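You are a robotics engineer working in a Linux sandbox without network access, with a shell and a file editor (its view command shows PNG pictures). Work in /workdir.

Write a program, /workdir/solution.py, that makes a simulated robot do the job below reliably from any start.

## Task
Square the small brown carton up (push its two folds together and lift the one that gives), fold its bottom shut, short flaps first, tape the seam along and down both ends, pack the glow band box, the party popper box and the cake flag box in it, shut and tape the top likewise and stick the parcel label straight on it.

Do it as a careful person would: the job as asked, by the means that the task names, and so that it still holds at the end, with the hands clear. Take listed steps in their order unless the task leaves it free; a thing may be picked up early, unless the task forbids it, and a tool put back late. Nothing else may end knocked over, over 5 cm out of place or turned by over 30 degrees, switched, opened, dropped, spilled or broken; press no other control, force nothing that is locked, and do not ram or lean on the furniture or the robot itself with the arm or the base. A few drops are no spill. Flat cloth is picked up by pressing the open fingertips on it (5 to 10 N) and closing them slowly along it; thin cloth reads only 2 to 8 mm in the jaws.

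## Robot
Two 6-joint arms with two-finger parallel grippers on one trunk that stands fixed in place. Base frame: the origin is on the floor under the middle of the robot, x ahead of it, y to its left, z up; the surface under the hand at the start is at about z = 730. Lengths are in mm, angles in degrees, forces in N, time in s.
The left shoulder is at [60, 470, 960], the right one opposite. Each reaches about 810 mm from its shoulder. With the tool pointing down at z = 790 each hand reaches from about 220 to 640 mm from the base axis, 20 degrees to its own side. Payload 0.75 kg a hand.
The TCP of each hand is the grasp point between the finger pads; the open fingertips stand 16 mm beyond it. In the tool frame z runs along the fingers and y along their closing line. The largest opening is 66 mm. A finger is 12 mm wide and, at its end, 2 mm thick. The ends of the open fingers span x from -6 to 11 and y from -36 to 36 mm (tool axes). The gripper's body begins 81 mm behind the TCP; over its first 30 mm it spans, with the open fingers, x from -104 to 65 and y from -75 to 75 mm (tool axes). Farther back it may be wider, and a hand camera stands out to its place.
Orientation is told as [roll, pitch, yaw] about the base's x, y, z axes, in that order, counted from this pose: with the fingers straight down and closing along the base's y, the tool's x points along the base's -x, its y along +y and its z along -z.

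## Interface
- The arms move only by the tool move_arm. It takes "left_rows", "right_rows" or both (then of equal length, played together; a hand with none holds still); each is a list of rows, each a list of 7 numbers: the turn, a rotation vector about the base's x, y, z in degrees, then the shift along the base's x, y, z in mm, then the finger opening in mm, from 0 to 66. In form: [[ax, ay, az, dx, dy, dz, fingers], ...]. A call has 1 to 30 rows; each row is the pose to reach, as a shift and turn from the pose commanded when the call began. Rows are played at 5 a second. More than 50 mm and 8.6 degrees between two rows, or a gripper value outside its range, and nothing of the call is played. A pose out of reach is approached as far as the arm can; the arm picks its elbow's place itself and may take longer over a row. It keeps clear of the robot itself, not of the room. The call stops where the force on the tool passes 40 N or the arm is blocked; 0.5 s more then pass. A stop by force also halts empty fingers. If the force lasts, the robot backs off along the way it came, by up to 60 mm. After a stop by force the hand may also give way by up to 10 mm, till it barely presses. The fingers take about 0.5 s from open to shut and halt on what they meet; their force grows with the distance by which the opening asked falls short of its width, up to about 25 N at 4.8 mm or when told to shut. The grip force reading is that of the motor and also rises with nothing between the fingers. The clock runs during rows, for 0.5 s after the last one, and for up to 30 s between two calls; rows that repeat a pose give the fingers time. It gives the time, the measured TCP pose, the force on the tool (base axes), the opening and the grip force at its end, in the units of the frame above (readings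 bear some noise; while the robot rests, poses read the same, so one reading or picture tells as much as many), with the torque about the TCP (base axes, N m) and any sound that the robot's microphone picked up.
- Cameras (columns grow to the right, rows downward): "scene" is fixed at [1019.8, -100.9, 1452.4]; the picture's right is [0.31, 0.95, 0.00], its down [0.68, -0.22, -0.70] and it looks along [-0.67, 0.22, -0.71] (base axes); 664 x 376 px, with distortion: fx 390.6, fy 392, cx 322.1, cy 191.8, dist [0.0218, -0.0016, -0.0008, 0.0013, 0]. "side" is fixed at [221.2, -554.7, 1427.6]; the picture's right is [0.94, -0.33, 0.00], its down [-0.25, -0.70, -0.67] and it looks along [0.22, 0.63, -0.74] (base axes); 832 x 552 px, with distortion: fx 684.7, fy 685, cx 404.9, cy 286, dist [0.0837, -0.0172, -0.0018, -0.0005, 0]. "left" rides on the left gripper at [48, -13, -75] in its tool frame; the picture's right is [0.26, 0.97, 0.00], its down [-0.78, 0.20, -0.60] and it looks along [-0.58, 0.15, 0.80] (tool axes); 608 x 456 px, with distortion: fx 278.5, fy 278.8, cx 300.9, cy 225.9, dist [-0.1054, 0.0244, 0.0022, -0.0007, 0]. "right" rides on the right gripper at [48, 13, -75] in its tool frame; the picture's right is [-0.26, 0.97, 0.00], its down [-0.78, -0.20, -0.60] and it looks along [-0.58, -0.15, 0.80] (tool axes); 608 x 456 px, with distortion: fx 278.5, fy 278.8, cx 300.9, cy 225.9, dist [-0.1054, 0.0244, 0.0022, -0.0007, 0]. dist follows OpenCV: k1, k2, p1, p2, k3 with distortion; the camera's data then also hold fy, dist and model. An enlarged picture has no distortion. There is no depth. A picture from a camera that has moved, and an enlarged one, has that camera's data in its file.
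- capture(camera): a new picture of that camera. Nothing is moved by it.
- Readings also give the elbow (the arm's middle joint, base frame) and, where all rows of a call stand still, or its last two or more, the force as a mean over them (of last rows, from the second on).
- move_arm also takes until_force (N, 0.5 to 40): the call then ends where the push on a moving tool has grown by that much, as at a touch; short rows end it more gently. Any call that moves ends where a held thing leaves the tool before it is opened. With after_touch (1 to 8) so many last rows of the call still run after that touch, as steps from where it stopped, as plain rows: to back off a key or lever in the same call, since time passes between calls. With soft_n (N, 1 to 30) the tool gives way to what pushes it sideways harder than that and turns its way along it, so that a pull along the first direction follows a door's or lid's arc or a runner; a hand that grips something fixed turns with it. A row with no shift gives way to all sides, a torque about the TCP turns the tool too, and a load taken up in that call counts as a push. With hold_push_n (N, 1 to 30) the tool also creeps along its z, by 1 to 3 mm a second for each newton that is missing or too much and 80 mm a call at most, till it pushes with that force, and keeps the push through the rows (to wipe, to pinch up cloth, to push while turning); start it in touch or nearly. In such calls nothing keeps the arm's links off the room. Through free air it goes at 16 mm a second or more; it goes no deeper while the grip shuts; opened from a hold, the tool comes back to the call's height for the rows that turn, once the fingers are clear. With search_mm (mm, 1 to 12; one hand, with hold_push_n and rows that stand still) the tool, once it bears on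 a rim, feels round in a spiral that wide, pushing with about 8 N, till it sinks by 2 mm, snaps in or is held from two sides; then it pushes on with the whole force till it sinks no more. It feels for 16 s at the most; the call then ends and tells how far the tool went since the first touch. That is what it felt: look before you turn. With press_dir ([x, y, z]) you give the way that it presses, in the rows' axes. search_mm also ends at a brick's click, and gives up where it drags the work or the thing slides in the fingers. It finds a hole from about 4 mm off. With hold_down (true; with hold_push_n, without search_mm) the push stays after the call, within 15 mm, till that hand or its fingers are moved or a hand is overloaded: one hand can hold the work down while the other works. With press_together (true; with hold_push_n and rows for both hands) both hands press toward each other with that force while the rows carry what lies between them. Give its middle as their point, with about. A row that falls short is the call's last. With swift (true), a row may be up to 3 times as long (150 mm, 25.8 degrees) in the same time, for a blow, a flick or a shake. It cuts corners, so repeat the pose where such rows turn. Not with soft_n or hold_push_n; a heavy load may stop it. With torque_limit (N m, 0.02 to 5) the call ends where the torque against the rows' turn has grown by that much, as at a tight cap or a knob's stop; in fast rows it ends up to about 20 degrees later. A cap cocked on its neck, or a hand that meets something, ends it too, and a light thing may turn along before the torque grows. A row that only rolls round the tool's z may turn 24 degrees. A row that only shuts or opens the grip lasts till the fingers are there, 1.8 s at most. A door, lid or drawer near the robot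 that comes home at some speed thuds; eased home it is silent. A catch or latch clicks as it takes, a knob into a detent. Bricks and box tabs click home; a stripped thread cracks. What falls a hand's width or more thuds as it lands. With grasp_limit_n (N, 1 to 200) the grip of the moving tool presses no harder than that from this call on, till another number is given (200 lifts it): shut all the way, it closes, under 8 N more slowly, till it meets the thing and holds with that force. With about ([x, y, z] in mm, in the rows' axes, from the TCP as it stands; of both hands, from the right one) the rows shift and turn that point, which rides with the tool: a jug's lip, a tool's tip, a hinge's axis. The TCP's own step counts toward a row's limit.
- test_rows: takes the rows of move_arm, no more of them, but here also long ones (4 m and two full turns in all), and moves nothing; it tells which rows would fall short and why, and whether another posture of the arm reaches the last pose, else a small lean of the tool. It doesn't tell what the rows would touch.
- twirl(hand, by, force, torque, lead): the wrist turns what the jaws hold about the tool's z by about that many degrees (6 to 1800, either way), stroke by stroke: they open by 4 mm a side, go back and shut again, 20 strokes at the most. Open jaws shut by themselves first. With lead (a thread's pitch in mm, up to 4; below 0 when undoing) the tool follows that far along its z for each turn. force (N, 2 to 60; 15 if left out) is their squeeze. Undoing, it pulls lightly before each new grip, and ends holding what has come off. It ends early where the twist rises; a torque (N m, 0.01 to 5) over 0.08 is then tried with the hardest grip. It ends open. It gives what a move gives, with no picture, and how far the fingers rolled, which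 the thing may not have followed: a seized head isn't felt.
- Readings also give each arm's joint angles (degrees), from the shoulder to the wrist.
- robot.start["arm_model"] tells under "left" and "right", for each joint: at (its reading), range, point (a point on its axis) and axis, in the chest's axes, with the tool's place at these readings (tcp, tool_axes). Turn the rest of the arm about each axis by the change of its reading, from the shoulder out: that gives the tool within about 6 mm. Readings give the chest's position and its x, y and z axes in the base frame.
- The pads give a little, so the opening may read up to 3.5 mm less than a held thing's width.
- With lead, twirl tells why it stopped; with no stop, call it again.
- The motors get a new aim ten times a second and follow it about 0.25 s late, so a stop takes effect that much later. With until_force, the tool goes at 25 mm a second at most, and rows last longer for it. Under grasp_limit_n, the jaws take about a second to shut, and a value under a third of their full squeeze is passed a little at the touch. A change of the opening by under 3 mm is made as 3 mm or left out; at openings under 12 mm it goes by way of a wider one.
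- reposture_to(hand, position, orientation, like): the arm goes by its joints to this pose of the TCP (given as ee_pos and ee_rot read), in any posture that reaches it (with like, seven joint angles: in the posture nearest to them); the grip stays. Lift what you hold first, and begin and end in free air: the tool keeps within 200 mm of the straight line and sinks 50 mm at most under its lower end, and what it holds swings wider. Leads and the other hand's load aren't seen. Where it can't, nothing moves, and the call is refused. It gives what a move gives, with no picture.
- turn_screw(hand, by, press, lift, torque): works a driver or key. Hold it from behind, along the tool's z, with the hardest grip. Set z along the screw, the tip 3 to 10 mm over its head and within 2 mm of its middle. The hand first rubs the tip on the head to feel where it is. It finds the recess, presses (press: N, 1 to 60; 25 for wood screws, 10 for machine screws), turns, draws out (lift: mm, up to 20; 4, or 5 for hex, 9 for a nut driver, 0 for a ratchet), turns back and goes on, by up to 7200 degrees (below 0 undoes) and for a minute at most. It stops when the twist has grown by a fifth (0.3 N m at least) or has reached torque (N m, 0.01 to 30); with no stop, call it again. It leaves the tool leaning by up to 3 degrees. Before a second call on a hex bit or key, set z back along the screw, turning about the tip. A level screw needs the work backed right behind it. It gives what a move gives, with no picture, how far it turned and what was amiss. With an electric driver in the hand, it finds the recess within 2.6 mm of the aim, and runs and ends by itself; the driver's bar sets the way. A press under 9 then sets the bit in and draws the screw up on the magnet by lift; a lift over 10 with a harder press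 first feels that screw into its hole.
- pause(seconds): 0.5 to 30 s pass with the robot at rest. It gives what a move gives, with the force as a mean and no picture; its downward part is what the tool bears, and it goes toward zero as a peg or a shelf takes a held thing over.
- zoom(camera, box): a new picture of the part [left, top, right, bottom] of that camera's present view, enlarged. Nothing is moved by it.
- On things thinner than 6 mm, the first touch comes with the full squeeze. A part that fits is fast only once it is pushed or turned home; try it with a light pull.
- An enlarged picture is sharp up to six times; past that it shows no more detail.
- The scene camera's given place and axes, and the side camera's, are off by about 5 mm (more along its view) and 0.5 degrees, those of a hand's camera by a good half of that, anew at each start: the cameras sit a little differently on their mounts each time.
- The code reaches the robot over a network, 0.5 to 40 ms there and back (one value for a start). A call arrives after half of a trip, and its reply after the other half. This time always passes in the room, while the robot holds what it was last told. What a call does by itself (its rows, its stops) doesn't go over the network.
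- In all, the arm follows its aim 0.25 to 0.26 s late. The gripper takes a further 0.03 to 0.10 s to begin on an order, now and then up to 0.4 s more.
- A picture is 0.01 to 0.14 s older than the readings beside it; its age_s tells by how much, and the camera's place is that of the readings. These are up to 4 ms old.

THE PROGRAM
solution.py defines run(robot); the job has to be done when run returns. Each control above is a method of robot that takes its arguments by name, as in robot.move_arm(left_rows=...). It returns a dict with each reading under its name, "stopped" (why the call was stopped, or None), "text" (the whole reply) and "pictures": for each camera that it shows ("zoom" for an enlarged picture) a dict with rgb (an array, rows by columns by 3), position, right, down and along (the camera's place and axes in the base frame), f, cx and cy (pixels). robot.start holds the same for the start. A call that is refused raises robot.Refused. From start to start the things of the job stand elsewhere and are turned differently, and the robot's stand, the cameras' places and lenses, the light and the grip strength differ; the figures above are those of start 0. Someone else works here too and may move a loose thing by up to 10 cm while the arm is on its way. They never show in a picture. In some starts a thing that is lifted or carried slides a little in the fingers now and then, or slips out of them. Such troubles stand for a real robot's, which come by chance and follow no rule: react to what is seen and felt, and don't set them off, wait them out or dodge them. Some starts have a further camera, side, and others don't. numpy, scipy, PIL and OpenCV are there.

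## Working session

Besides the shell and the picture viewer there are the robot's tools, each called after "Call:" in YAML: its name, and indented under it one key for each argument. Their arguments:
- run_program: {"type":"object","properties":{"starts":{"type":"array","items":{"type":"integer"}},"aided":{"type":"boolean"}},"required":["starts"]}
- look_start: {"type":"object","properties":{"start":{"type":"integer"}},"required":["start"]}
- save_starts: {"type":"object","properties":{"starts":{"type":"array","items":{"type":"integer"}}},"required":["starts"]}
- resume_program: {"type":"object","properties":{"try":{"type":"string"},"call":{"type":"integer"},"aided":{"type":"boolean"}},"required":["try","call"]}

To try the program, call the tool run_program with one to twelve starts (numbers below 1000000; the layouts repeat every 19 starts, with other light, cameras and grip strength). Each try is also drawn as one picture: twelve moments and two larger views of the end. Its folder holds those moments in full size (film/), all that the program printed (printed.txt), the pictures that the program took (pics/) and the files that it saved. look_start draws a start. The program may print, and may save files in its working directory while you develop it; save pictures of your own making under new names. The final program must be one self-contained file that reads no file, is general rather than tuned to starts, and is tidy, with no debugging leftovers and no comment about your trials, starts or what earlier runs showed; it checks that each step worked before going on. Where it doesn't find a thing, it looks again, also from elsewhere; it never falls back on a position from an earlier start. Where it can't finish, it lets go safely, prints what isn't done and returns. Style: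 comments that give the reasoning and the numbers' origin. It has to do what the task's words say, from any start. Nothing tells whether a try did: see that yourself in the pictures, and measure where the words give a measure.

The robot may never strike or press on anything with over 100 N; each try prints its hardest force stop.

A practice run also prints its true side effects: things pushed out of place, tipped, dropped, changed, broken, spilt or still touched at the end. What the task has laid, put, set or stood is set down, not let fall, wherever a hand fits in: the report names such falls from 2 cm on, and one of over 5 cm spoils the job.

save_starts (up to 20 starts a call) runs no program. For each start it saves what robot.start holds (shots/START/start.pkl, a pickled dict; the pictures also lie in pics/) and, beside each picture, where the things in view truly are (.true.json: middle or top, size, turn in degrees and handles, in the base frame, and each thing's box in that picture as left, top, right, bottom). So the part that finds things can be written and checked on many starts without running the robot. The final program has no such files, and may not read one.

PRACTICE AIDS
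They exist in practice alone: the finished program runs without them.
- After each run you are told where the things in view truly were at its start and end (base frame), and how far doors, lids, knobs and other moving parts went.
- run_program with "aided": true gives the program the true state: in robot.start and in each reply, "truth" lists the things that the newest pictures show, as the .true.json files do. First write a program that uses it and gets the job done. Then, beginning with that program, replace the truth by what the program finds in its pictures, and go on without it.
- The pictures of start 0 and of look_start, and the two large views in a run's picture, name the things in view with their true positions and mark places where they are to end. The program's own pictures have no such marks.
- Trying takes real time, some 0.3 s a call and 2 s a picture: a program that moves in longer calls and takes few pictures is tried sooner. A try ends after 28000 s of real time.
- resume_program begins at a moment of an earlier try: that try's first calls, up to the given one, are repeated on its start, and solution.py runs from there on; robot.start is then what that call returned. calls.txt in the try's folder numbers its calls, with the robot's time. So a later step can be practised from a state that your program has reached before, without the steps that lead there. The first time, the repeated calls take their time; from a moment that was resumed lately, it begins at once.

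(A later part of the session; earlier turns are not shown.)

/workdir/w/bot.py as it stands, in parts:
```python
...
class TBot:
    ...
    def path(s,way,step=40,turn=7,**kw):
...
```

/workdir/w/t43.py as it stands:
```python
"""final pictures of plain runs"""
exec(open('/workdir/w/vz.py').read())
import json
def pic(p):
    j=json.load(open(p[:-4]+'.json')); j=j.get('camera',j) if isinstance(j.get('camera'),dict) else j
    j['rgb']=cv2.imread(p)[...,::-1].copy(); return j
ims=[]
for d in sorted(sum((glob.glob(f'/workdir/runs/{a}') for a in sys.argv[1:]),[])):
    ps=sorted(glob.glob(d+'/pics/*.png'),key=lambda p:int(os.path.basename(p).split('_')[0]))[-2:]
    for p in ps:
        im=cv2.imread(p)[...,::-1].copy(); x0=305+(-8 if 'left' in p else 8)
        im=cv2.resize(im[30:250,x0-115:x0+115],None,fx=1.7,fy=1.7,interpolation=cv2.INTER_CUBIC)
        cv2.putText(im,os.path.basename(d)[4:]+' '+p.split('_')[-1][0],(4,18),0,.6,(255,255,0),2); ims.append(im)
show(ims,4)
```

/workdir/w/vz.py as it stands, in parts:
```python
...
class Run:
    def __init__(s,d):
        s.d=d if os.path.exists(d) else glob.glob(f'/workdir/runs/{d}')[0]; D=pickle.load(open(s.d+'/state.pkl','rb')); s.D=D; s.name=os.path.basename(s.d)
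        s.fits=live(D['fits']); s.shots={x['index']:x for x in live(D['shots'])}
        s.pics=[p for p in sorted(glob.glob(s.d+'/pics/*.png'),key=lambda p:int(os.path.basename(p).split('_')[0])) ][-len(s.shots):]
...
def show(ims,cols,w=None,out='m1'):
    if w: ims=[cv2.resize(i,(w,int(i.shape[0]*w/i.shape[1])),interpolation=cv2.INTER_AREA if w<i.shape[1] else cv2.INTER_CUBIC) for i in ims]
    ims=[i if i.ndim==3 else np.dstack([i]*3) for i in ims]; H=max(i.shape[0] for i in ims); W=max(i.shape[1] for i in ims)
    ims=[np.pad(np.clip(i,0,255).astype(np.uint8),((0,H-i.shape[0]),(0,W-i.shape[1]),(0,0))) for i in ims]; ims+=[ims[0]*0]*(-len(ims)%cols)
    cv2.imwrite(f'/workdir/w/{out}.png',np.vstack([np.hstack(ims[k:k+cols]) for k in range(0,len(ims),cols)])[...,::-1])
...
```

View /workdir/w/m1.png

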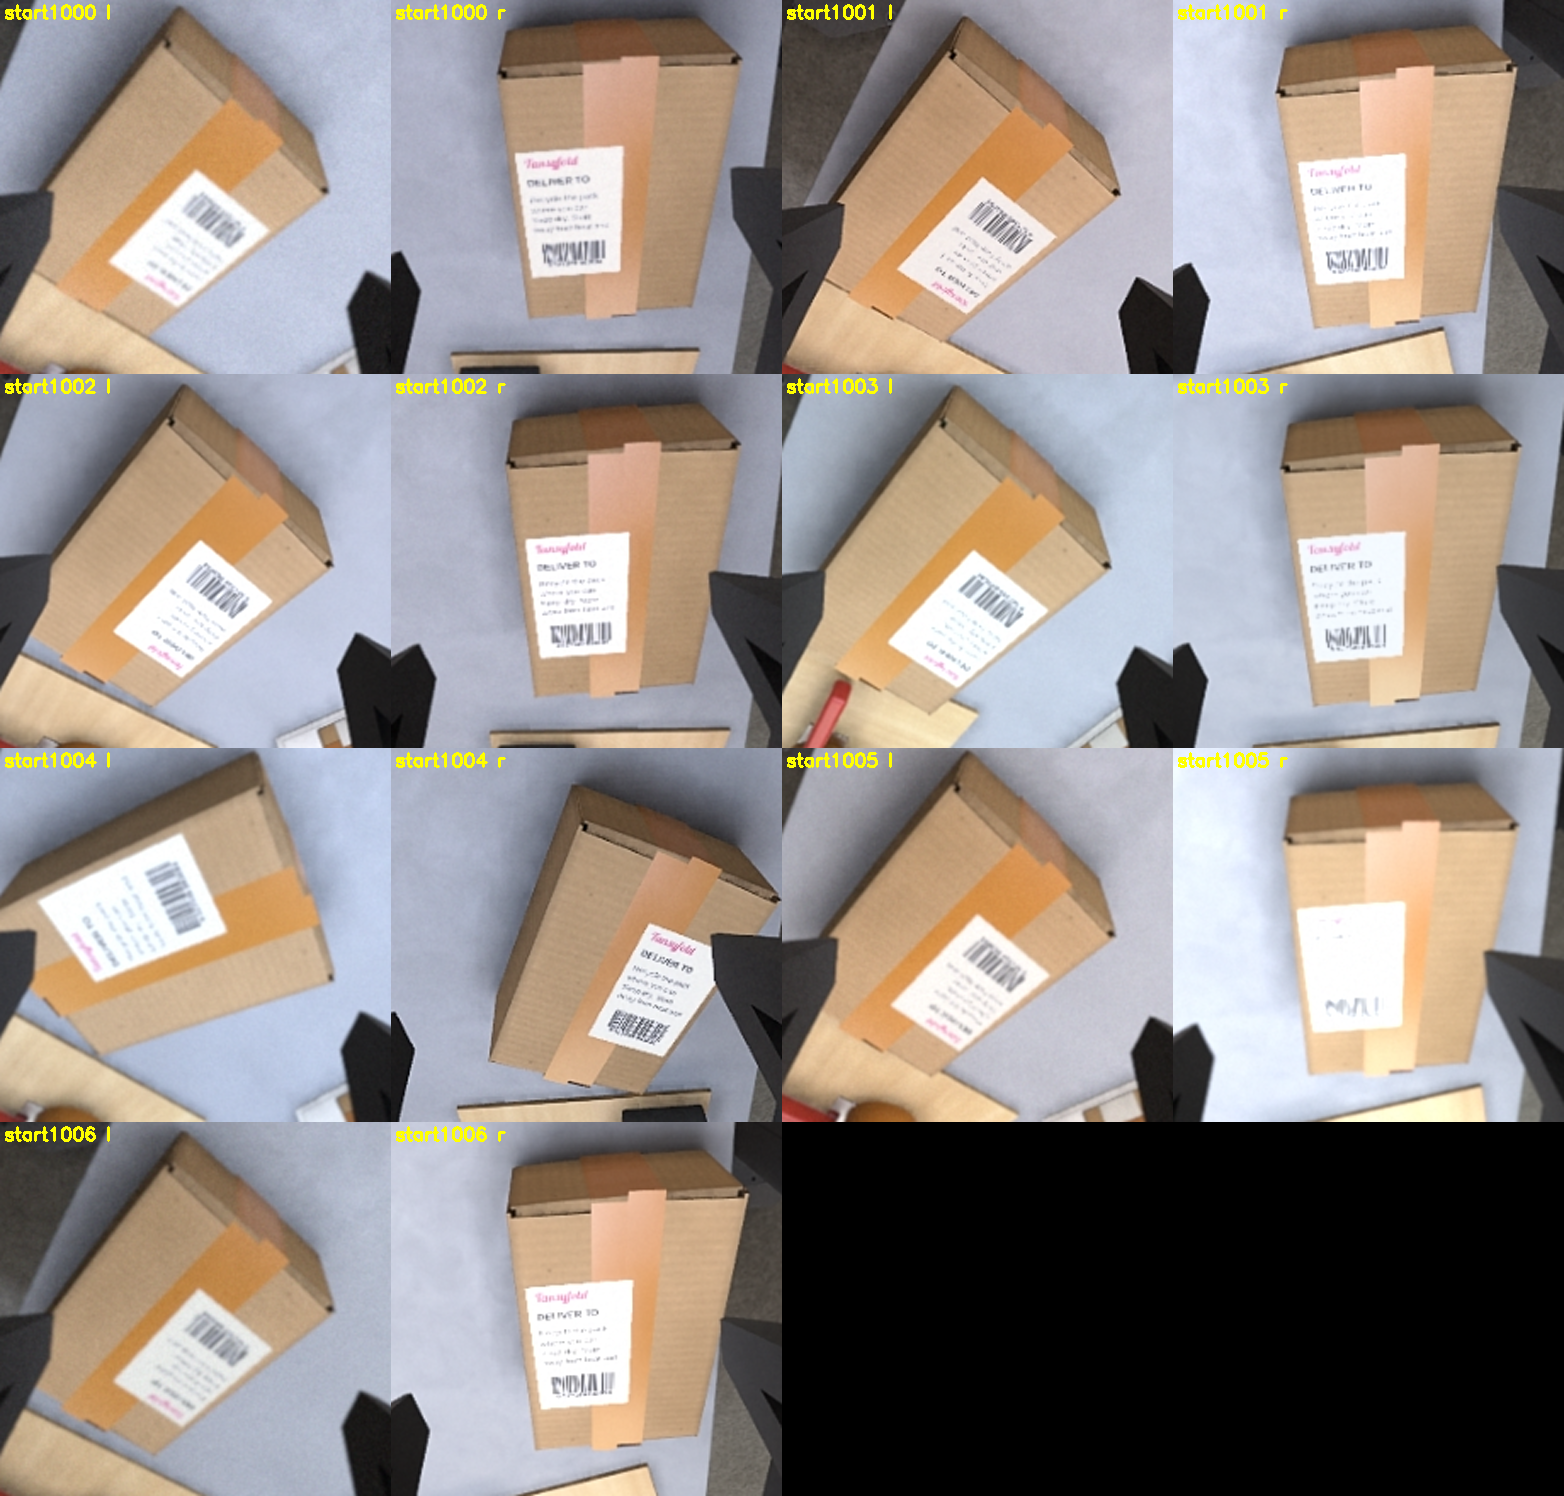

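View /workdir/runs/103_start1003/film.png

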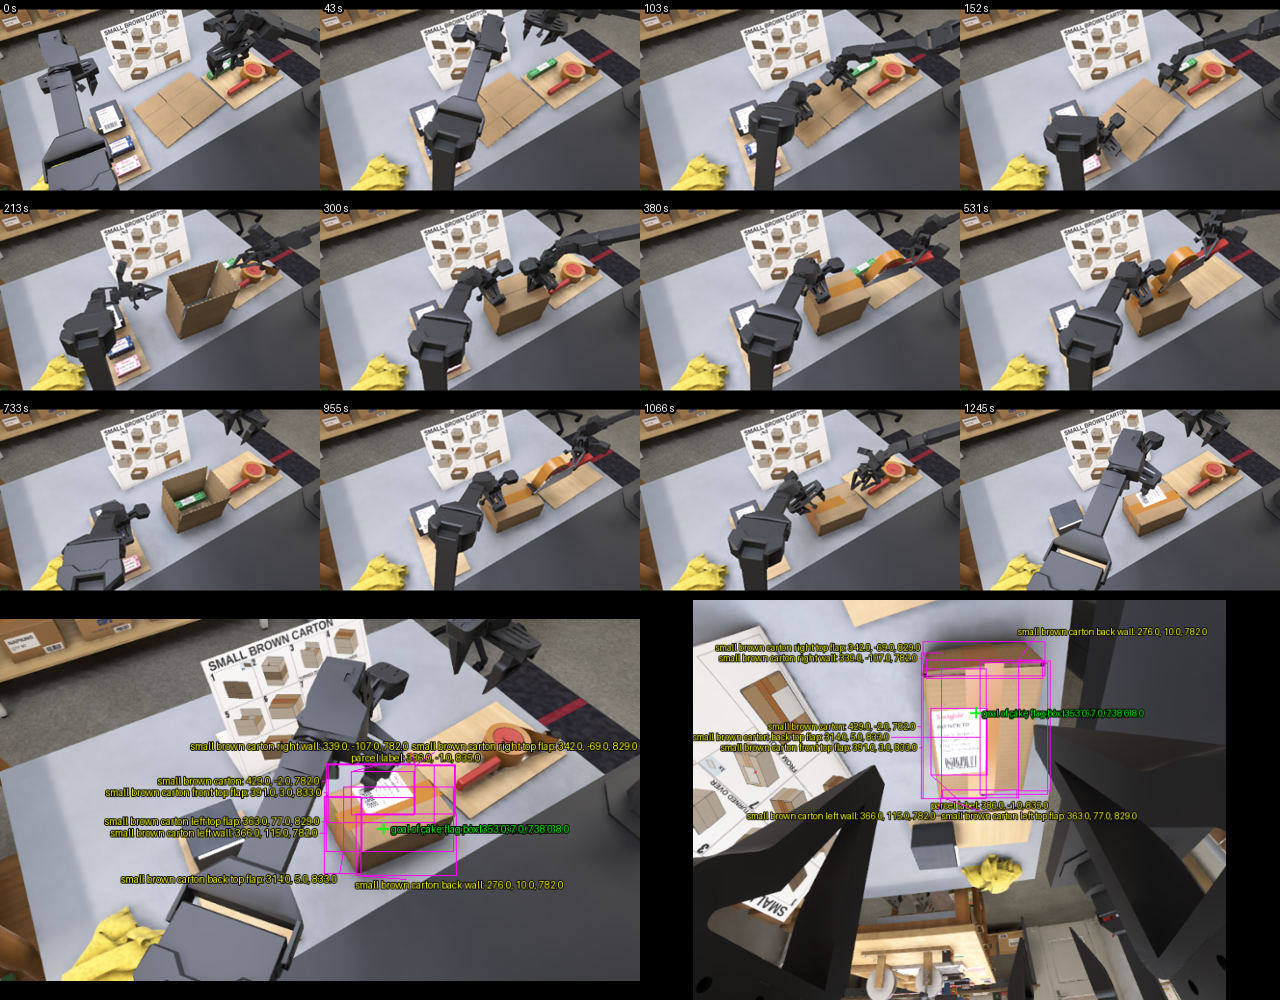

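Call:
run_program:
  starts: [1007,1008,1009,1010,1011,1012]
  aided: false

```text
start 1007: the program ran to its end; ended at 1275 s after 665 calls; force stops 0; side effects: none; picture: runs/104_start1007/film.png
truly, at the start (base frame, mm): small brown carton middle [415.0, 80.0, 732.0], turned -111.0 degrees; glow band box middle [407.0, -246.0, 757.0], turned -5.0 degrees; small brown carton inside top [373.0, 96.0, 808.0], turned -111.0 degrees; party popper box middle [438.0, 362.0, 760.0], turned -93.0 degrees; cake flag box middle [353.0, 366.0, 755.0], turned -93.0 degrees; parcel label middle [553.0, 355.0, 814.0], turned -93.0 degrees; order board middle [478.0, 360.0, 734.0], turned -93.0 degrees; label feeder middle [579.0, 354.0, 776.0], turned -93.0 degrees; small brown carton back bottom flap middle [278.0, -28.0, 741.0], turned to 0.0 degrees (shut 90.0, open 0.0); small brown carton left bottom flap middle [348.0, 143.0, 738.0], turned to 0.0 degrees (shut 90.0, open 0.0); small brown carton back wall middle [361.0, -60.0, 741.0], turned to 178.0 degrees (shut 90.0, open 0.0); small brown carton left wall middle [428.0, 112.0, 738.0], turned to 2.0 degrees (shut 90.0, open 0.0); small brown carton front bottom flap middle [332.0, 112.0, 732.0], turned to 0.0 degrees (shut 90.0, open 0.0); small brown carton back top flap middle [444.0, -92.0, 741.0], turned to 0.0 degrees (shut 90.0, open 0.0); small brown carton left top flap middle [507.0, 82.0, 738.0], turned to 0.0 degrees (shut 90.0, open 0.0); small brown carton front top flap middle [498.0, 48.0, 732.0], turned to 0.0 degrees (shut 90.0, open 0.0)
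truly, at the end (base frame, mm): small brown carton middle [428.0, 3.0, 782.0], turned -96.0 degrees; glow band box middle [309.0, 10.0, 755.0], turned -92.0 degrees; small brown carton inside top [351.0, 11.0, 738.0], turned -96.0 degrees; party popper box middle [372.0, -47.0, 758.0], turned 86.0 degrees; parcel label middle [386.0, 6.0, 835.0], turned 175.0 degrees; small brown carton right top flap middle [342.0, -65.0, 829.0], turned to 90.0 degrees (shut 90.0, open 0.0); small brown carton left top flap middle [360.0, 82.0, 829.0], turned to 90.0 degrees (shut 90.0, open 0.0); small brown carton back top flap middle [312.0, 10.0, 833.0], turned to 90.3 degrees (shut 90.0, open 0.0); small brown carton front top flap middle [390.0, 7.0, 833.0], turned to 90.3 degrees (shut 90.0, open 0.0); small brown carton right wall middle [339.0, -103.0, 782.0], turned to 88.0 degrees (shut 90.0, open 0.0); small brown carton left wall middle [362.0, 120.0, 782.0], turned to 88.0 degrees (shut 90.0, open 0.0); small brown carton back wall middle [274.0, 14.0, 782.0], turned to 92.0 degrees (shut 90.0, open 0.0); small brown carton left bottom flap middle [360.0, 82.0, 735.0], turned to 89.7 degrees (shut 90.0, open 0.0); small brown carton back bottom flap middle [312.0, 10.0, 732.0], turned to 90.0 degrees (shut 90.0, open 0.0); small brown carton front bottom flap middle [390.0, 7.0, 732.0], turned to 90.0 degrees (shut 90.0, open 0.0); red tape gun middle [458.0, -372.0, 768.0], turned -5.0 degrees
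truly, parts that move: small brown carton back bottom flap turns from 90 (shut) to 0 (open) degrees: 0 at the start, 0 to 90.3 on the way, 90 at the end; small brown carton left bottom flap turns from 90 (shut) to 0 (open) degrees: 0 at the start, 0 to 128.9 on the way, 89.7 at the end; small brown carton back wall turns from 90 (shut) to 0 (open) degrees: 178 at the start, 45 to 178 on the way, 92 at the end; small brown carton left wall turns from 90 (shut) to 0 (open) degrees: 2 at the start, 2 to 135 on the way, 88 at the end; small brown carton front bottom flap turns from 90 (shut) to 0 (open) degrees: 0 at the start, 0 to 90.3 on the way, 90 at the end; small brown carton back top flap turns from 90 (shut) to 0 (open) degrees: 0 at the start, -23.4 to 90.3 on the way, 90.3 at the end; small brown carton left top flap turns from 90 (shut) to 0 (open) degrees: 0 at the start, 0 to 120.2 on the way, 90 at the end; small brown carton front top flap turns from 90 (shut) to 0 (open) degrees: 0 at the start, -23.2 to 90.3 on the way, 90.3 at the end
The parcel is packed, taped and labelled.

start 1008: the program ran to its end; ended at 1206 s after 627 calls; force stops 0; side effects: none; picture: runs/104_start1008/film.png
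truly, at the start (base frame, mm): small brown carton middle [430.0, 105.0, 732.0], turned -90.0 degrees; glow band box middle [433.0, -273.0, 757.0], turned -9.0 degrees; small brown carton inside top [385.0, 105.0, 808.0], turned -90.0 degrees; party popper box middle [421.0, 354.0, 760.0], turned -88.0 degrees; cake flag box middle [336.0, 351.0, 755.0], turned -88.0 degrees; parcel label middle [536.0, 359.0, 814.0], turned -88.0 degrees; small brown carton back bottom flap middle [341.0, -45.0, 741.0], turned to 0.0 degrees (shut 90.0, open 0.0); order board middle [461.0, 356.0, 734.0], turned -88.0 degrees; small brown carton back wall middle [430.0, -45.0, 741.0], turned to 178.0 degrees (shut 90.0, open 0.0); small brown carton front bottom flap middle [341.0, 105.0, 732.0], turned to 0.0 degrees (shut 90.0, open 0.0); small brown carton right wall middle [430.0, -80.0, 734.0], turned to 2.0 degrees (shut 90.0, open 0.0); small brown carton left bottom flap middle [345.0, 140.0, 738.0], turned to 0.0 degrees (shut 90.0, open 0.0); label feeder middle [562.0, 359.0, 776.0], turned -88.0 degrees; small brown carton left wall middle [430.0, 140.0, 738.0], turned to 2.0 degrees (shut 90.0, open 0.0); small brown carton back top flap middle [519.0, -45.0, 741.0], turned to 0.0 degrees (shut 90.0, open 0.0); small brown carton front top flap middle [519.0, 105.0, 732.0], turned to 0.0 degrees (shut 90.0, open 0.0)
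truly, at the end (base frame, mm): small brown carton middle [432.0, 0.0, 782.0], turned -97.0 degrees; glow band box middle [310.0, 12.0, 755.0], turned -98.0 degrees; small brown carton inside top [356.0, 9.0, 738.0], turned -97.0 degrees; party popper box middle [375.0, -50.0, 758.0], turned 86.0 degrees; cake flag box middle [382.0, 65.0, 753.0], turned 86.0 degrees; parcel label middle [388.0, 1.0, 835.0], turned 175.0 degrees; small brown carton left top flap middle [365.0, 79.0, 829.0], turned to 90.0 degrees (shut 90.0, open 0.0); small brown carton right top flap middle [345.0, -67.0, 829.0], turned to 90.0 degrees (shut 90.0, open 0.0); small brown carton back top flap middle [317.0, 7.0, 833.0], turned to 90.3 degrees (shut 90.0, open 0.0); small brown carton front top flap middle [394.0, 5.0, 833.0], turned to 90.3 degrees (shut 90.0, open 0.0); small brown carton left wall middle [368.0, 117.0, 782.0], turned to 87.4 degrees (shut 90.0, open 0.0); small brown carton right wall middle [343.0, -105.0, 782.0], turned to 87.4 degrees (shut 90.0, open 0.0); small brown carton back wall middle [279.0, 12.0, 782.0], turned to 92.6 degrees (shut 90.0, open 0.0); small brown carton left bottom flap middle [365.0, 79.0, 735.0], turned to 89.7 degrees (shut 90.0, open 0.0); small brown carton back bottom flap middle [317.0, 7.0, 732.0], turned to 90.0 degrees (shut 90.0, open 0.0); small brown carton front bottom flap middle [394.0, 5.0, 732.0], turned to 90.0 degrees (shut 90.0, open 0.0)
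truly, parts that move: small brown carton back bottom flap turns from 90 (shut) to 0 (open) degrees: 0 at the start, 0 to 90.3 on the way, 90 at the end; small brown carton back wall turns from 90 (shut) to 0 (open) degrees: 178 at the start, 45 to 178 on the way, 92.6 at the end; small brown carton front bottom flap turns from 90 (shut) to 0 (open) degrees: 0 at the start, 0 to 90.3 on the way, 90 at the end; small brown carton right wall turns from 90 (shut) to 0 (open) degrees: 2 at the start, 2 to 135 on the way, 87.4 at the end; small brown carton left bottom flap turns from 90 (shut) to 0 (open) degrees: 0 at the start, 0 to 126.8 on the way, 89.7 at the end; small brown carton left wall turns from 90 (shut) to 0 (open) degrees: 2 at the start, 2 to 135 on the way, 87.4 at the end; small brown carton back top flap turns from 90 (shut) to 0 (open) degrees: 0 at the start, -23.2 to 90.3 on the way, 90.3 at the end; small brown carton front top flap turns from 90 (shut) to 0 (open) degrees: 0 at the start, -23.1 to 90.3 on the way, 90.3 at the end
The parcel is packed, taped and labelled.

start 1009: the program ran to its end; ended at 1175 s after 627 calls; force stops 0; side effects: none; picture: runs/104_start1009/film.png
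truly, at the start (base frame, mm): small brown carton middle [414.0, 100.0, 732.0], turned -99.0 degrees; glow band box middle [548.0, -313.0, 757.0], turned -98.0 degrees; small brown carton inside top [370.0, 107.0, 808.0], turned -99.0 degrees; party popper box middle [390.0, 376.0, 760.0], turned -92.0 degrees; cake flag box middle [305.0, 378.0, 755.0], turned -92.0 degrees; parcel label middle [505.0, 373.0, 814.0], turned -92.0 degrees; order board middle [430.0, 375.0, 734.0], turned -92.0 degrees; small brown carton back bottom flap middle [304.0, -34.0, 741.0], turned to 0.0 degrees (shut 90.0, open 0.0); label feeder middle [531.0, 372.0, 776.0], turned -92.0 degrees; small brown carton right bottom flap middle [302.0, -69.0, 734.0], turned to -0.0 degrees (shut 90.0, open 0.0); small brown carton back wall middle [391.0, -48.0, 741.0], turned to 178.0 degrees (shut 90.0, open 0.0); small brown carton right wall middle [386.0, -83.0, 734.0], turned to 2.0 degrees (shut 90.0, open 0.0); small brown carton front bottom flap middle [327.0, 114.0, 732.0], turned to 0.0 degrees (shut 90.0, open 0.0); small brown carton left bottom flap middle [336.0, 148.0, 738.0], turned to 0.0 degrees (shut 90.0, open 0.0); small brown carton left wall middle [420.0, 135.0, 738.0], turned to 2.0 degrees (shut 90.0, open 0.0); small brown carton back top flap middle [479.0, -61.0, 741.0], turned to 0.0 degrees (shut 90.0, open 0.0)
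truly, at the end (base frame, mm): small brown carton middle [427.0, 2.0, 782.0], turned -97.0 degrees; glow band box middle [304.0, 14.0, 755.0], turned 84.0 degrees; small brown carton inside top [351.0, 11.0, 738.0], turned -97.0 degrees; party popper box middle [368.0, -47.0, 758.0], turned 85.0 degrees; cake flag box middle [376.0, 67.0, 753.0], turned 85.0 degrees; parcel label middle [384.0, 4.0, 835.0], turned 175.0 degrees; small brown carton left top flap middle [360.0, 81.0, 829.0], turned to 90.0 degrees (shut 90.0, open 0.0); small brown carton right top flap middle [340.0, -65.0, 829.0], turned to 90.0 degrees (shut 90.0, open 0.0); small brown carton back top flap middle [311.0, 9.0, 833.0], turned to 90.3 degrees (shut 90.0, open 0.0); small brown carton front top flap middle [389.0, 7.0, 833.0], turned to 90.3 degrees (shut 90.0, open 0.0); small brown carton left wall middle [363.0, 119.0, 782.0], turned to 87.4 degrees (shut 90.0, open 0.0); small brown carton right wall middle [337.0, -103.0, 782.0], turned to 87.4 degrees (shut 90.0, open 0.0); small brown carton back wall middle [273.0, 14.0, 782.0], turned to 92.6 degrees (shut 90.0, open 0.0); small brown carton left bottom flap middle [360.0, 81.0, 735.0], turned to 89.7 degrees (shut 90.0, open 0.0); small brown carton right bottom flap middle [340.0, -65.0, 735.0], turned to 89.7 degrees (shut 90.0, open 0.0); small brown carton back bottom flap middle [311.0, 9.0, 732.0], turned to 90.0 degrees (shut 90.0, open 0.0)
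truly, parts that move: small brown carton back bottom flap turns from 90 (shut) to 0 (open) degrees: 0 at the start, 0 to 90.3 on the way, 90 at the end; small brown carton right bottom flap turns from 90 (shut) to 0 (open) degrees: -0 at the start, -0 to 117.8 on the way, 89.7 at the end; small brown carton back wall turns from 90 (shut) to 0 (open) degrees: 178 at the start, 45 to 178 on the way, 92.6 at the end; small brown carton right wall turns from 90 (shut) to 0 (open) degrees: 2 at the start, 2 to 135 on the way, 87.4 at the end; small brown carton front bottom flap turns from 90 (shut) to 0 (open) degrees: 0 at the start, 0 to 90.3 on the way, 90 at the end; small brown carton left bottom flap turns from 90 (shut) to 0 (open) degrees: 0 at the start, 0 to 126.4 on the way, 89.7 at the end; small brown carton left wall turns from 90 (shut) to 0 (open) degrees: 2 at the start, 2 to 135 on the way, 87.4 at the end; small brown carton back top flap turns from 90 (shut) to 0 (open) degrees: 0 at the start, -23.3 to 90.3 on the way, 90.3 at the end
The parcel is packed, taped and labelled.

start 1010: the program ran to its end; ended at 1558 s after 797 calls; force stops 0; side effects: none; picture: runs/104_start1010/film.png
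truly, at the start (base frame, mm): small brown carton middle [395.0, 62.0, 732.0], turned -80.0 degrees; glow band box middle [325.0, -264.0, 757.0], turned 6.0 degrees; small brown carton inside top [351.0, 55.0, 808.0], turned -80.0 degrees; party popper box middle [394.0, 352.0, 760.0], turned -99.0 degrees; cake flag box middle [310.0, 365.0, 755.0], turned -99.0 degrees; parcel label middle [507.0, 335.0, 814.0], turned -99.0 degrees; label feeder middle [533.0, 331.0, 776.0], turned -99.0 degrees; order board middle [433.0, 346.0, 734.0], turned -99.0 degrees; small brown carton back bottom flap middle [332.0, -100.0, 741.0], turned to 0.0 degrees (shut 90.0, open 0.0); small brown carton front bottom flap middle [307.0, 48.0, 732.0], turned to 0.0 degrees (shut 90.0, open 0.0); small brown carton right bottom flap middle [342.0, -134.0, 734.0], turned to -0.0 degrees (shut 90.0, open 0.0); small brown carton left wall middle [389.0, 97.0, 738.0], turned to 2.0 degrees (shut 90.0, open 0.0); small brown carton left bottom flap middle [305.0, 83.0, 738.0], turned to 0.0 degrees (shut 90.0, open 0.0); small brown carton back wall middle [419.0, -86.0, 741.0], turned to 178.0 degrees (shut 90.0, open 0.0); small brown carton left top flap middle [473.0, 111.0, 738.0], turned to 0.0 degrees (shut 90.0, open 0.0); small brown carton right wall middle [425.0, -120.0, 734.0], turned to 2.0 degrees (shut 90.0, open 0.0)
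truly, at the end (base frame, mm): small brown carton middle [430.0, -4.0, 782.0], turned -97.0 degrees; glow band box middle [306.0, 9.0, 755.0], turned -98.0 degrees; small brown carton inside top [354.0, 5.0, 738.0], turned -97.0 degrees; party popper box middle [373.0, -54.0, 758.0], turned 84.0 degrees; cake flag box middle [382.0, 62.0, 753.0], turned 84.0 degrees; parcel label middle [388.0, -3.0, 835.0], turned 175.0 degrees; small brown carton left top flap middle [364.0, 75.0, 829.0], turned to 90.0 degrees (shut 90.0, open 0.0); small brown carton right top flap middle [343.0, -71.0, 829.0], turned to 90.0 degrees (shut 90.0, open 0.0); small brown carton back top flap middle [315.0, 4.0, 833.0], turned to 90.1 degrees (shut 90.0, open 0.0); small brown carton front top flap middle [392.0, 1.0, 833.0], turned to 90.3 degrees (shut 90.0, open 0.0); small brown carton left wall middle [367.0, 113.0, 782.0], turned to 87.6 degrees (shut 90.0, open 0.0); small brown carton right wall middle [340.0, -109.0, 782.0], turned to 87.6 degrees (shut 90.0, open 0.0); small brown carton back wall middle [277.0, 9.0, 782.0], turned to 92.4 degrees (shut 90.0, open 0.0); small brown carton left bottom flap middle [364.0, 75.0, 735.0], turned to 89.7 degrees (shut 90.0, open 0.0); small brown carton right bottom flap middle [343.0, -71.0, 735.0], turned to 89.7 degrees (shut 90.0, open 0.0); small brown carton back bottom flap middle [315.0, 4.0, 732.0], turned to 90.0 degrees (shut 90.0, open 0.0)
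truly, parts that move: small brown carton back bottom flap turns from 90 (shut) to 0 (open) degrees: 0 at the start, 0 to 90.3 on the way, 90 at the end; small brown carton front bottom flap turns from 90 (shut) to 0 (open) degrees: 0 at the start, 0 to 90.3 on the way, 90 at the end; small brown carton right bottom flap turns from 90 (shut) to 0 (open) degrees: -0 at the start, -0 to 126 on the way, 89.7 at the end; small brown carton left wall turns from 90 (shut) to 0 (open) degrees: 2 at the start, 2 to 135 on the way, 87.6 at the end; small brown carton left bottom flap turns from 90 (shut) to 0 (open) degrees: 0 at the start, 0 to 130.8 on the way, 89.7 at the end; small brown carton back wall turns from 90 (shut) to 0 (open) degrees: 178 at the start, 45 to 178 on the way, 92.4 at the end; small brown carton left top flap turns from 90 (shut) to 0 (open) degrees: 0 at the start, -0.3 to 119.1 on the way, 90 at the end; small brown carton right wall turns from 90 (shut) to 0 (open) degrees: 2 at the start, 2 to 135 on the way, 87.6 at the end
Trouble with taping the rest of the bottom: the tape has not stuck all the way
Trouble with taping the rest of the bottom: the tape has not stuck all the way
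The parcel is packed, taped and labelled.

start 1011: the program ran to its end; ended at 1265 s after 661 calls; force stops 0; side effects: none; picture: runs/104_start1011/film.png
truly, at the start (base frame, mm): small brown carton middle [342.0, 74.0, 732.0], turned -99.0 degrees; glow band box middle [302.0, -245.0, 757.0], turned -2.0 degrees; small brown carton inside top [298.0, 81.0, 808.0], turned -99.0 degrees; party popper box middle [323.0, 374.0, 760.0], turned -105.0 degrees; cake flag box middle [241.0, 397.0, 755.0], turned -105.0 degrees; parcel label middle [434.0, 344.0, 814.0], turned -105.0 degrees; small brown carton back wall middle [317.0, -74.0, 741.0], turned to 178.0 degrees (shut 90.0, open 0.0); small brown carton back bottom flap middle [230.0, -60.0, 741.0], turned to 0.0 degrees (shut 90.0, open 0.0); label feeder middle [459.0, 337.0, 776.0], turned -105.0 degrees; small brown carton front bottom flap middle [254.0, 88.0, 732.0], turned to 0.0 degrees (shut 90.0, open 0.0); small brown carton left wall middle [348.0, 108.0, 738.0], turned to 2.0 degrees (shut 90.0, open 0.0); small brown carton left bottom flap middle [264.0, 122.0, 738.0], turned to 0.0 degrees (shut 90.0, open 0.0); small brown carton right wall middle [312.0, -109.0, 734.0], turned to 2.0 degrees (shut 90.0, open 0.0); small brown carton right bottom flap middle [228.0, -95.0, 734.0], turned to -0.0 degrees (shut 90.0, open 0.0); small brown carton back top flap middle [405.0, -89.0, 741.0], turned to 0.0 degrees (shut 90.0, open 0.0); order board middle [361.0, 364.0, 734.0], turned -105.0 degrees
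truly, at the end (base frame, mm): small brown carton middle [430.0, -4.0, 782.0], turned -97.0 degrees; glow band box middle [312.0, 11.0, 755.0], turned -94.0 degrees; small brown carton inside top [354.0, 6.0, 738.0], turned -97.0 degrees; party popper box middle [373.0, -53.0, 758.0], turned 85.0 degrees; cake flag box middle [382.0, 60.0, 753.0], turned 82.0 degrees; parcel label middle [388.0, 0.0, 835.0], turned 174.0 degrees; small brown carton left top flap middle [364.0, 76.0, 829.0], turned to 90.0 degrees (shut 90.0, open 0.0); small brown carton right top flap middle [343.0, -70.0, 829.0], turned to 90.0 degrees (shut 90.0, open 0.0); small brown carton back top flap middle [315.0, 5.0, 833.0], turned to 90.3 degrees (shut 90.0, open 0.0); small brown carton front top flap middle [392.0, 1.0, 833.0], turned to 90.3 degrees (shut 90.0, open 0.0); small brown carton right wall middle [339.0, -108.0, 782.0], turned to 87.6 degrees (shut 90.0, open 0.0); small brown carton left wall middle [368.0, 114.0, 782.0], turned to 87.6 degrees (shut 90.0, open 0.0); small brown carton back wall middle [277.0, 10.0, 782.0], turned to 92.4 degrees (shut 90.0, open 0.0); small brown carton left bottom flap middle [364.0, 76.0, 735.0], turned to 89.7 degrees (shut 90.0, open 0.0); red tape gun middle [359.0, -368.0, 768.0], turned -2.0 degrees; small brown carton back bottom flap middle [315.0, 5.0, 732.0], turned to 90.0 degrees (shut 90.0, open 0.0)
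truly, parts that move: small brown carton back wall turns from 90 (shut) to 0 (open) degrees: 178 at the start, 45 to 178 on the way, 92.4 at the end; small brown carton back bottom flap turns from 90 (shut) to 0 (open) degrees: 0 at the start, -1.5 to 90.3 on the way, 90 at the end; small brown carton front bottom flap turns from 90 (shut) to 0 (open) degrees: 0 at the start, -1.3 to 90.3 on the way, 90 at the end; small brown carton left wall turns from 90 (shut) to 0 (open) degrees: 2 at the start, 2 to 135 on the way, 87.6 at the end; small brown carton left bottom flap turns from 90 (shut) to 0 (open) degrees: 0 at the start, 0 to 124.9 on the way, 89.7 at the end; small brown carton right wall turns from 90 (shut) to 0 (open) degrees: 2 at the start, 2 to 135 on the way, 87.6 at the end; small brown carton right bottom flap turns from 90 (shut) to 0 (open) degrees: -0 at the start, -0 to 121.1 on the way, 89.7 at the end; small brown carton back top flap turns from 90 (shut) to 0 (open) degrees: 0 at the start, -23.8 to 90.3 on the way, 90.3 at the end
The parcel is packed, taped and labelled.

start 1012: the program ran to its end; ended at 1243 s after 658 calls; force stops 0; side effects: none; picture: runs/104_start1012/film.png
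truly, at the start (base frame, mm): small brown carton middle [317.0, 84.0, 732.0], turned -75.0 degrees; glow band box middle [329.0, -228.0, 757.0], turned 1.0 degrees; small brown carton inside top [274.0, 73.0, 808.0], turned -75.0 degrees; party popper box middle [448.0, 334.0, 760.0], turned 88.0 degrees; cake flag box middle [533.0, 331.0, 755.0], turned 88.0 degrees; parcel label middle [333.0, 337.0, 814.0], turned 88.0 degrees; small brown carton back bottom flap middle [269.0, -83.0, 741.0], turned to 0.0 degrees (shut 90.0, open 0.0); small brown carton back wall middle [355.0, -61.0, 741.0], turned to 178.0 degrees (shut 90.0, open 0.0); small brown carton front bottom flap middle [231.0, 61.0, 732.0], turned to 0.0 degrees (shut 90.0, open 0.0); small brown carton left bottom flap middle [226.0, 96.0, 738.0], turned to 0.0 degrees (shut 90.0, open 0.0); small brown carton left wall middle [308.0, 118.0, 738.0], turned to 2.0 degrees (shut 90.0, open 0.0); small brown carton back top flap middle [441.0, -38.0, 741.0], turned to 0.0 degrees (shut 90.0, open 0.0); small brown carton front top flap middle [403.0, 107.0, 732.0], turned to 0.0 degrees (shut 90.0, open 0.0); small brown carton left top flap middle [390.0, 140.0, 738.0], turned to 0.0 degrees (shut 90.0, open 0.0); label feeder middle [307.0, 338.0, 776.0], turned 88.0 degrees; small brown carton right top flap middle [446.0, -73.0, 734.0], turned to -0.0 degrees (shut 90.0, open 0.0)
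truly, at the end (base frame, mm): small brown carton middle [440.0, -48.0, 782.0], turned -121.0 degrees; glow band box middle [337.0, 11.0, 755.0], turned -121.0 degrees; small brown carton inside top [375.0, -8.0, 738.0], turned -121.0 degrees; party popper box middle [368.0, -70.0, 758.0], turned -119.0 degrees; cake flag box middle [421.0, 29.0, 753.0], turned -121.0 degrees; parcel label middle [345.0, 8.0, 835.0], turned 149.0 degrees; small brown carton right top flap middle [333.0, -73.0, 829.0], turned to 90.0 degrees (shut 90.0, open 0.0); small brown carton left top flap middle [413.0, 51.0, 829.0], turned to 89.9 degrees (shut 90.0, open 0.0); small brown carton back top flap middle [339.0, 7.0, 833.0], turned to 90.3 degrees (shut 90.0, open 0.0); small brown carton front top flap middle [408.0, -28.0, 833.0], turned to 90.3 degrees (shut 90.0, open 0.0); small brown carton right wall middle [315.0, -106.0, 782.0], turned to 87.4 degrees (shut 90.0, open 0.0); small brown carton left wall middle [431.0, 85.0, 782.0], turned to 87.4 degrees (shut 90.0, open 0.0); small brown carton back wall middle [306.0, 27.0, 782.0], turned to 92.6 degrees (shut 90.0, open 0.0); red tape gun middle [391.0, -348.0, 768.0], turned 3.0 degrees; label feeder middle [307.0, 338.0, 776.0], turned 88.0 degrees; small brown carton left bottom flap middle [413.0, 51.0, 735.0], turned to 89.7 degrees (shut 90.0, open 0.0)
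truly, parts that move: small brown carton back bottom flap turns from 90 (shut) to 0 (open) degrees: 0 at the start, 0 to 90.3 on the way, 90 at the end; small brown carton back wall turns from 90 (shut) to 0 (open) degrees: 178 at the start, 45 to 178 on the way, 92.6 at the end; small brown carton front bottom flap turns from 90 (shut) to 0 (open) degrees: 0 at the start, 0 to 90.3 on the way, 90 at the end; small brown carton left bottom flap turns from 90 (shut) to 0 (open) degrees: 0 at the start, 0 to 130.7 on the way, 89.7 at the end; small brown carton left wall turns from 90 (shut) to 0 (open) degrees: 2 at the start, 2 to 135 on the way, 87.4 at the end; small brown carton back top flap turns from 90 (shut) to 0 (open) degrees: 0 at the start, -22.8 to 90.3 on the way, 90.3 at the end; small brown carton front top flap turns from 90 (shut) to 0 (open) degrees: 0 at the start, -24.7 to 90.3 on the way, 90.3 at the end; small brown carton left top flap turns from 90 (shut) to 0 (open) degrees: 0 at the start, -2.4 to 114.4 on the way, 89.9 at the end
The parcel is packed, taped and labelled.
```

```bash
cd /workdir && python3 w/t43.py '104_*' && cp w/m1.png w/m2.png && for n in 1007 1010; do ls runs/104_start$n/pics/*.png | sed 's/.*\///; s/.png//; s/_left/l/; s/_right/r/' | sort -n | tr '\n' ' '; echo; done; grep -n "def steps" -A22 solution.py; grep -n "def tape_along" -A28 solution.py
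```

```text
000_scene 000_side 000l 000r 005l 006r 008l 009r 012l 013r 015l 016r 019l 020r 024l 025r 027l 028r 031l 032r 034l 035r 038l 039r 041l 042r 044l 045r 048l 049r 057l 058r 061l 062r 069l 070r 073l 074r 099l 100r 106l 107r 125l 126r 129l 130r 139l 140r 142l 143r 155r 158r 175r 178r 182r 184r 200l 201r 229r 234l 235r 237l 238r 246l 247r 249l 250r 258l 259r 261l 262r 270l 271r 273l 274r 278r 280r 292r 294r 309l 310r 338r 345l 346r 351l 352r 358l 359r 379l 380r 383l 384r 387l 388r 399l 400r 404l 405r 411l 412r 415r 420r 428l 429r 437l 438r 441l 446l 454l 455r 463l 464r 467l 472l 480l 481r 488l 489r 492l 493r 501l 502r 504l 505r 515r 519r 534r 537r 540r 542r 557l 558r 584r 589l 590r 593l 594r 601l 602r 605l 606r 613l 614r 617l 618r 626l 627r 629l 630r 634r 636r 650l 651r 677r 682l 683r 687l 691l 698l 701l 702r 719l 720r 
000_scene 000_side 000l 000r 005l 006r 008l 009r 012l 013r 015l 016r 019l 020r 024l 025r 027l 028r 031l 032r 034l 035r 038l 039r 041l 042r 045l 046r 048l 049r 057l 058r 061l 062r 069l 070r 072l 073r 099l 100r 106l 107r 125l 126r 129l 130r 139l 140r 142l 143r 155r 158r 175r 178r 182r 184r 198l 199r 225l 226r 241r 246l 247r 249l 250r 258l 259r 261l 262r 270l 271r 273l 274r 282l 283r 285l 286r 290r 292r 307l 308r 337l 338r 352r 357l 358r 362l 363r 365l 366r 370r 372r 386l 387r 414l 415r 429r 434l 435r 438l 439r 441l 442r 447r 449r 464l 465r 497r 502l 503r 509l 510r 525l 526r 528l 529r 540l 541r 544l 545r 551l 552r 555r 560r 568l 569r 577l 578r 581l 586l 594l 595r 602l 603r 606l 612l 620l 621r 628l 629r 631l 632r 640l 641r 643l 644r 655r 658r 673r 676r 679r 682r 696l 697r 721r 726l 727r 729l 730r 737l 738r 742l 743r 750l 751r 754l 755r 762l 763r 765l 766r 770r 772r 787l 788r 815r 820l 821r 824l 828l 835l 837l 838r 854l 855r 
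1608:    def steps(self):
1609-        """One hand has to hold the flaps down while the other tapes, so each seam is taped in two overlapping halves,
1610-        from the middle down an end, with the carton turned round in between."""
1611-        return [('looking round', self.calibrate), ('squaring the carton', self.square),
1612-                ('standing it bottom up', self.stand_up),
1613-                ('folding the short bottom flaps', self.fold_short), ('shutting the bottom', self.shut),
1614-                ('taping the bottom', self.tape_half), ('turning it round', self.turn_round),
1615-                ('taping the rest of the bottom', self.tape_half), ('turning it over', self.turn_over),
1616-                ('spreading the top flaps', self.spread),
1617-                *((f'packing the {name}', lambda name=name: self.pack(name)) for name in BOXES),
1618-                ('folding the short top flaps', self.fold_short), ('shutting the top', self.shut),
1619-                ('taping the top', self.tape_half), ('turning it round', self.turn_round),
1620-                ('taping the rest of the top', self.tape_half),
1621-                ('taking the label', self.take_label), ('sticking it on', self.stick_label)]
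1622-
1623-    def attempt(self, name, step):
1624-        """Try a step up to four times, each new try beginning with free hands and a look at the carton."""
1625-        for self.again in range(4):
1626-            try:
1627-                if self.again:
1628-                    self.let_go(keep=self.pinch is not None)
1629-                    if self.carton:
1630-                        self.see_carton()
1200:def tape_along(views, carton):
1201-    """Whether there is tape at 15 places along the seam, from the left end wall over the top to the right one.
1202-    Tape has at least 23 % more red to its blue than the card beside it, and bare card at most 8 %."""
1203-    ends = [[(carton.c + s * 113.7 * carton.u + z * Z, s * carton.u) for z in (5, 20, 35)] for s in (1, -1)]
1204-    top = [(carton.c + along * carton.u + 52 * Z, Z) for along in range(100, -101, -25)]
1205-    found = []
1206-    for place, normal in ends[0] + top + ends[1][::-1]:
1207-        contrasts = [0]
1208-        for view in views:
1209-            # Four spots on the tape, which is 48 wide, and four beside it.
1210-            pixels = view.project(place + vec(-14, -8, 8, 14, -50, -40, 40, 50)[:, None] * carton.v)
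1211-            colour, free = np.log(sample(balanced(view), pixels) + .02), sample(view.free, pixels) > 0
1212-            red = colour[:, 0] - colour[:, 2]
1213-            if unit(view.p - place) @ normal > .25 and min(free[:4].sum(), free[4:].sum()) > 1:
1214-                contrasts.append(np.median(red[:4][free[:4]]) - np.median(red[4:][free[4:]]))
1215-        found.append(max(contrasts) > .14)
1216-    return np.array(found)
1217-
1218-
1219-def climb(merit, start, steps):
1220-    """Follow a merit uphill, in ever smaller steps on ever sharper edges. Returns the merit and the place reached."""
1221-    for blur, size in ((3., 1), (1.5, .5), (1., .25)):
1222-        best = merit(start, blur)
1223-        for step in [*size * np.array(steps), *-size * np.array(steps)] * 3:
1224-            while (value := merit(start + step, blur)) > best:
1225-                best, start = value, start + step
1226-    return best, tuple(start)
1227-
1228-
```

View /workdir/w/m2.png

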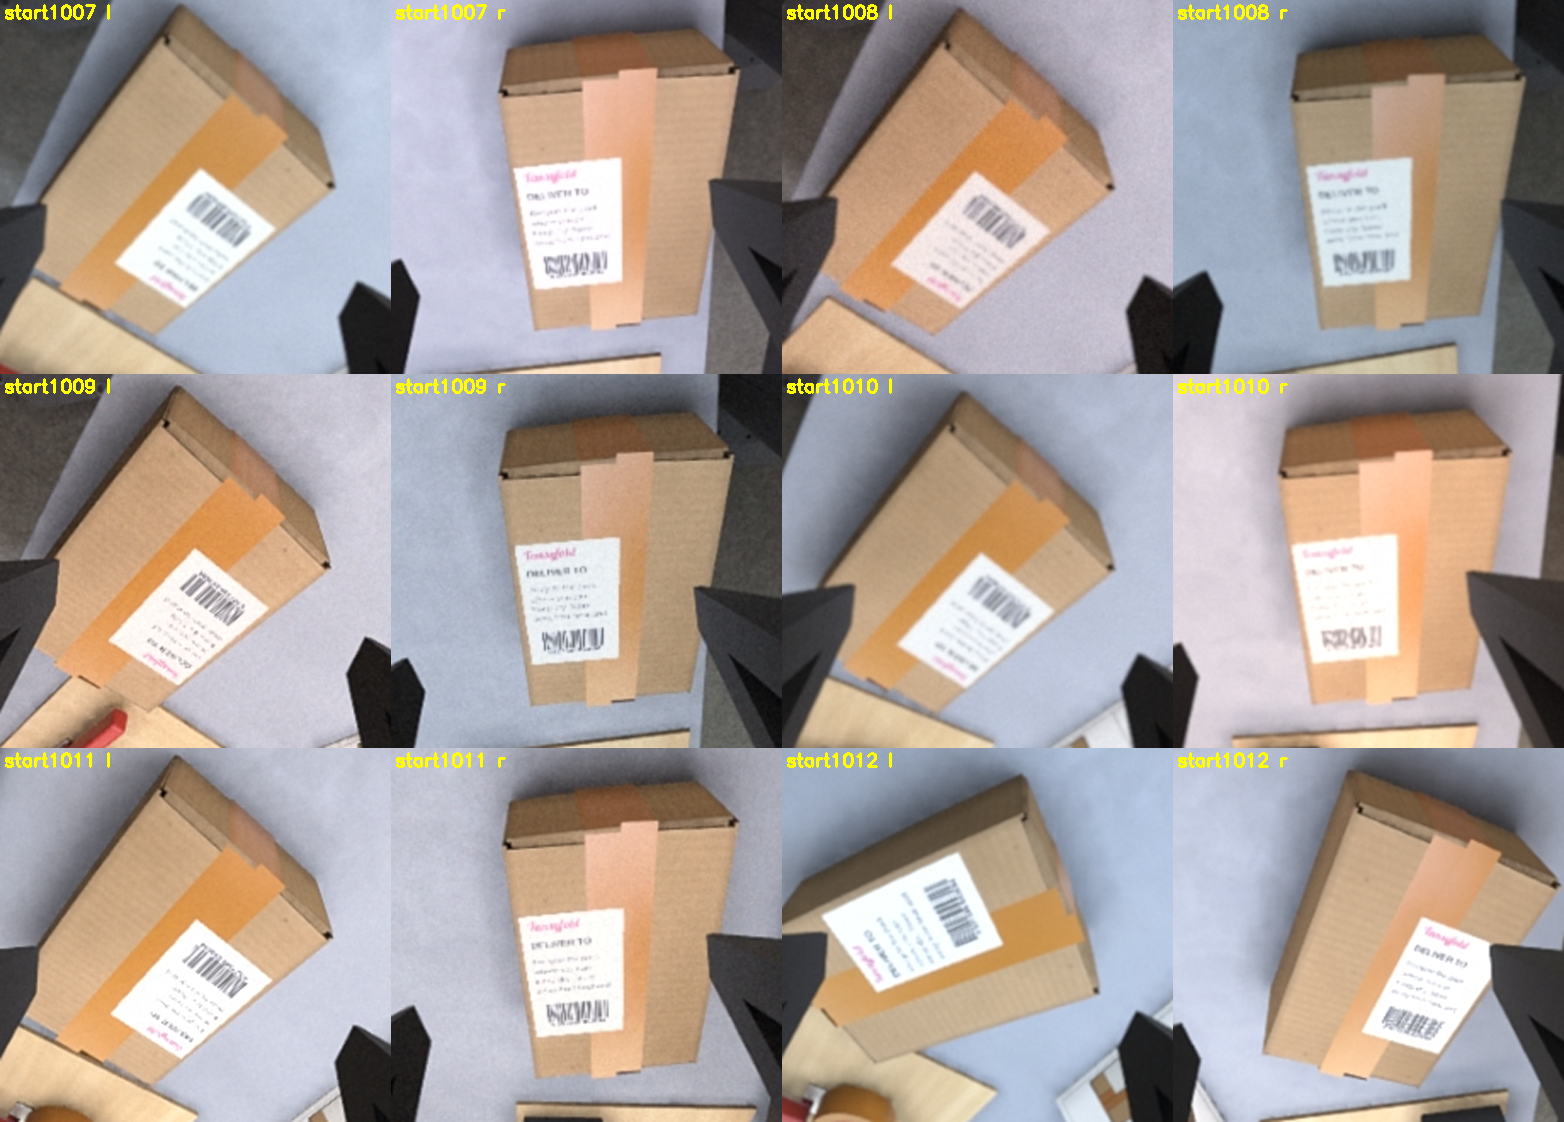

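```bash
cd /workdir && cat > w/t49.py <<'EOF'
exec(open('/workdir/w/vz.py').read())
ims=[]
for a in sys.argv[1:]:
    d,ks=a.split(':'); d=glob.glob(f'/workdir/runs/{d}')[0]
    for k in ks.split(','):
        p=glob.glob(f'{d}/pics/{int(k):03d}_*.png')[0]; im=cv2.imread(p)[...,::-1].copy()
        im=cv2.resize(im[10:290,160:450],None,fx=1.35,fy=1.35,interpolation=cv2.INTER_CUBIC)
        cv2.putText(im,os.path.basename(d)[9:]+' '+os.path.basename(p)[:-4],(4,18),0,.6,(255,255,0),2); ims.append(im)
show(ims,4)
EOF
python3 w/t49.py 104_start1007:480,481,488,489 104_start1010:246,247,273,274,357,358,434,435,502,503,509,510
```

```text
(no output)
```

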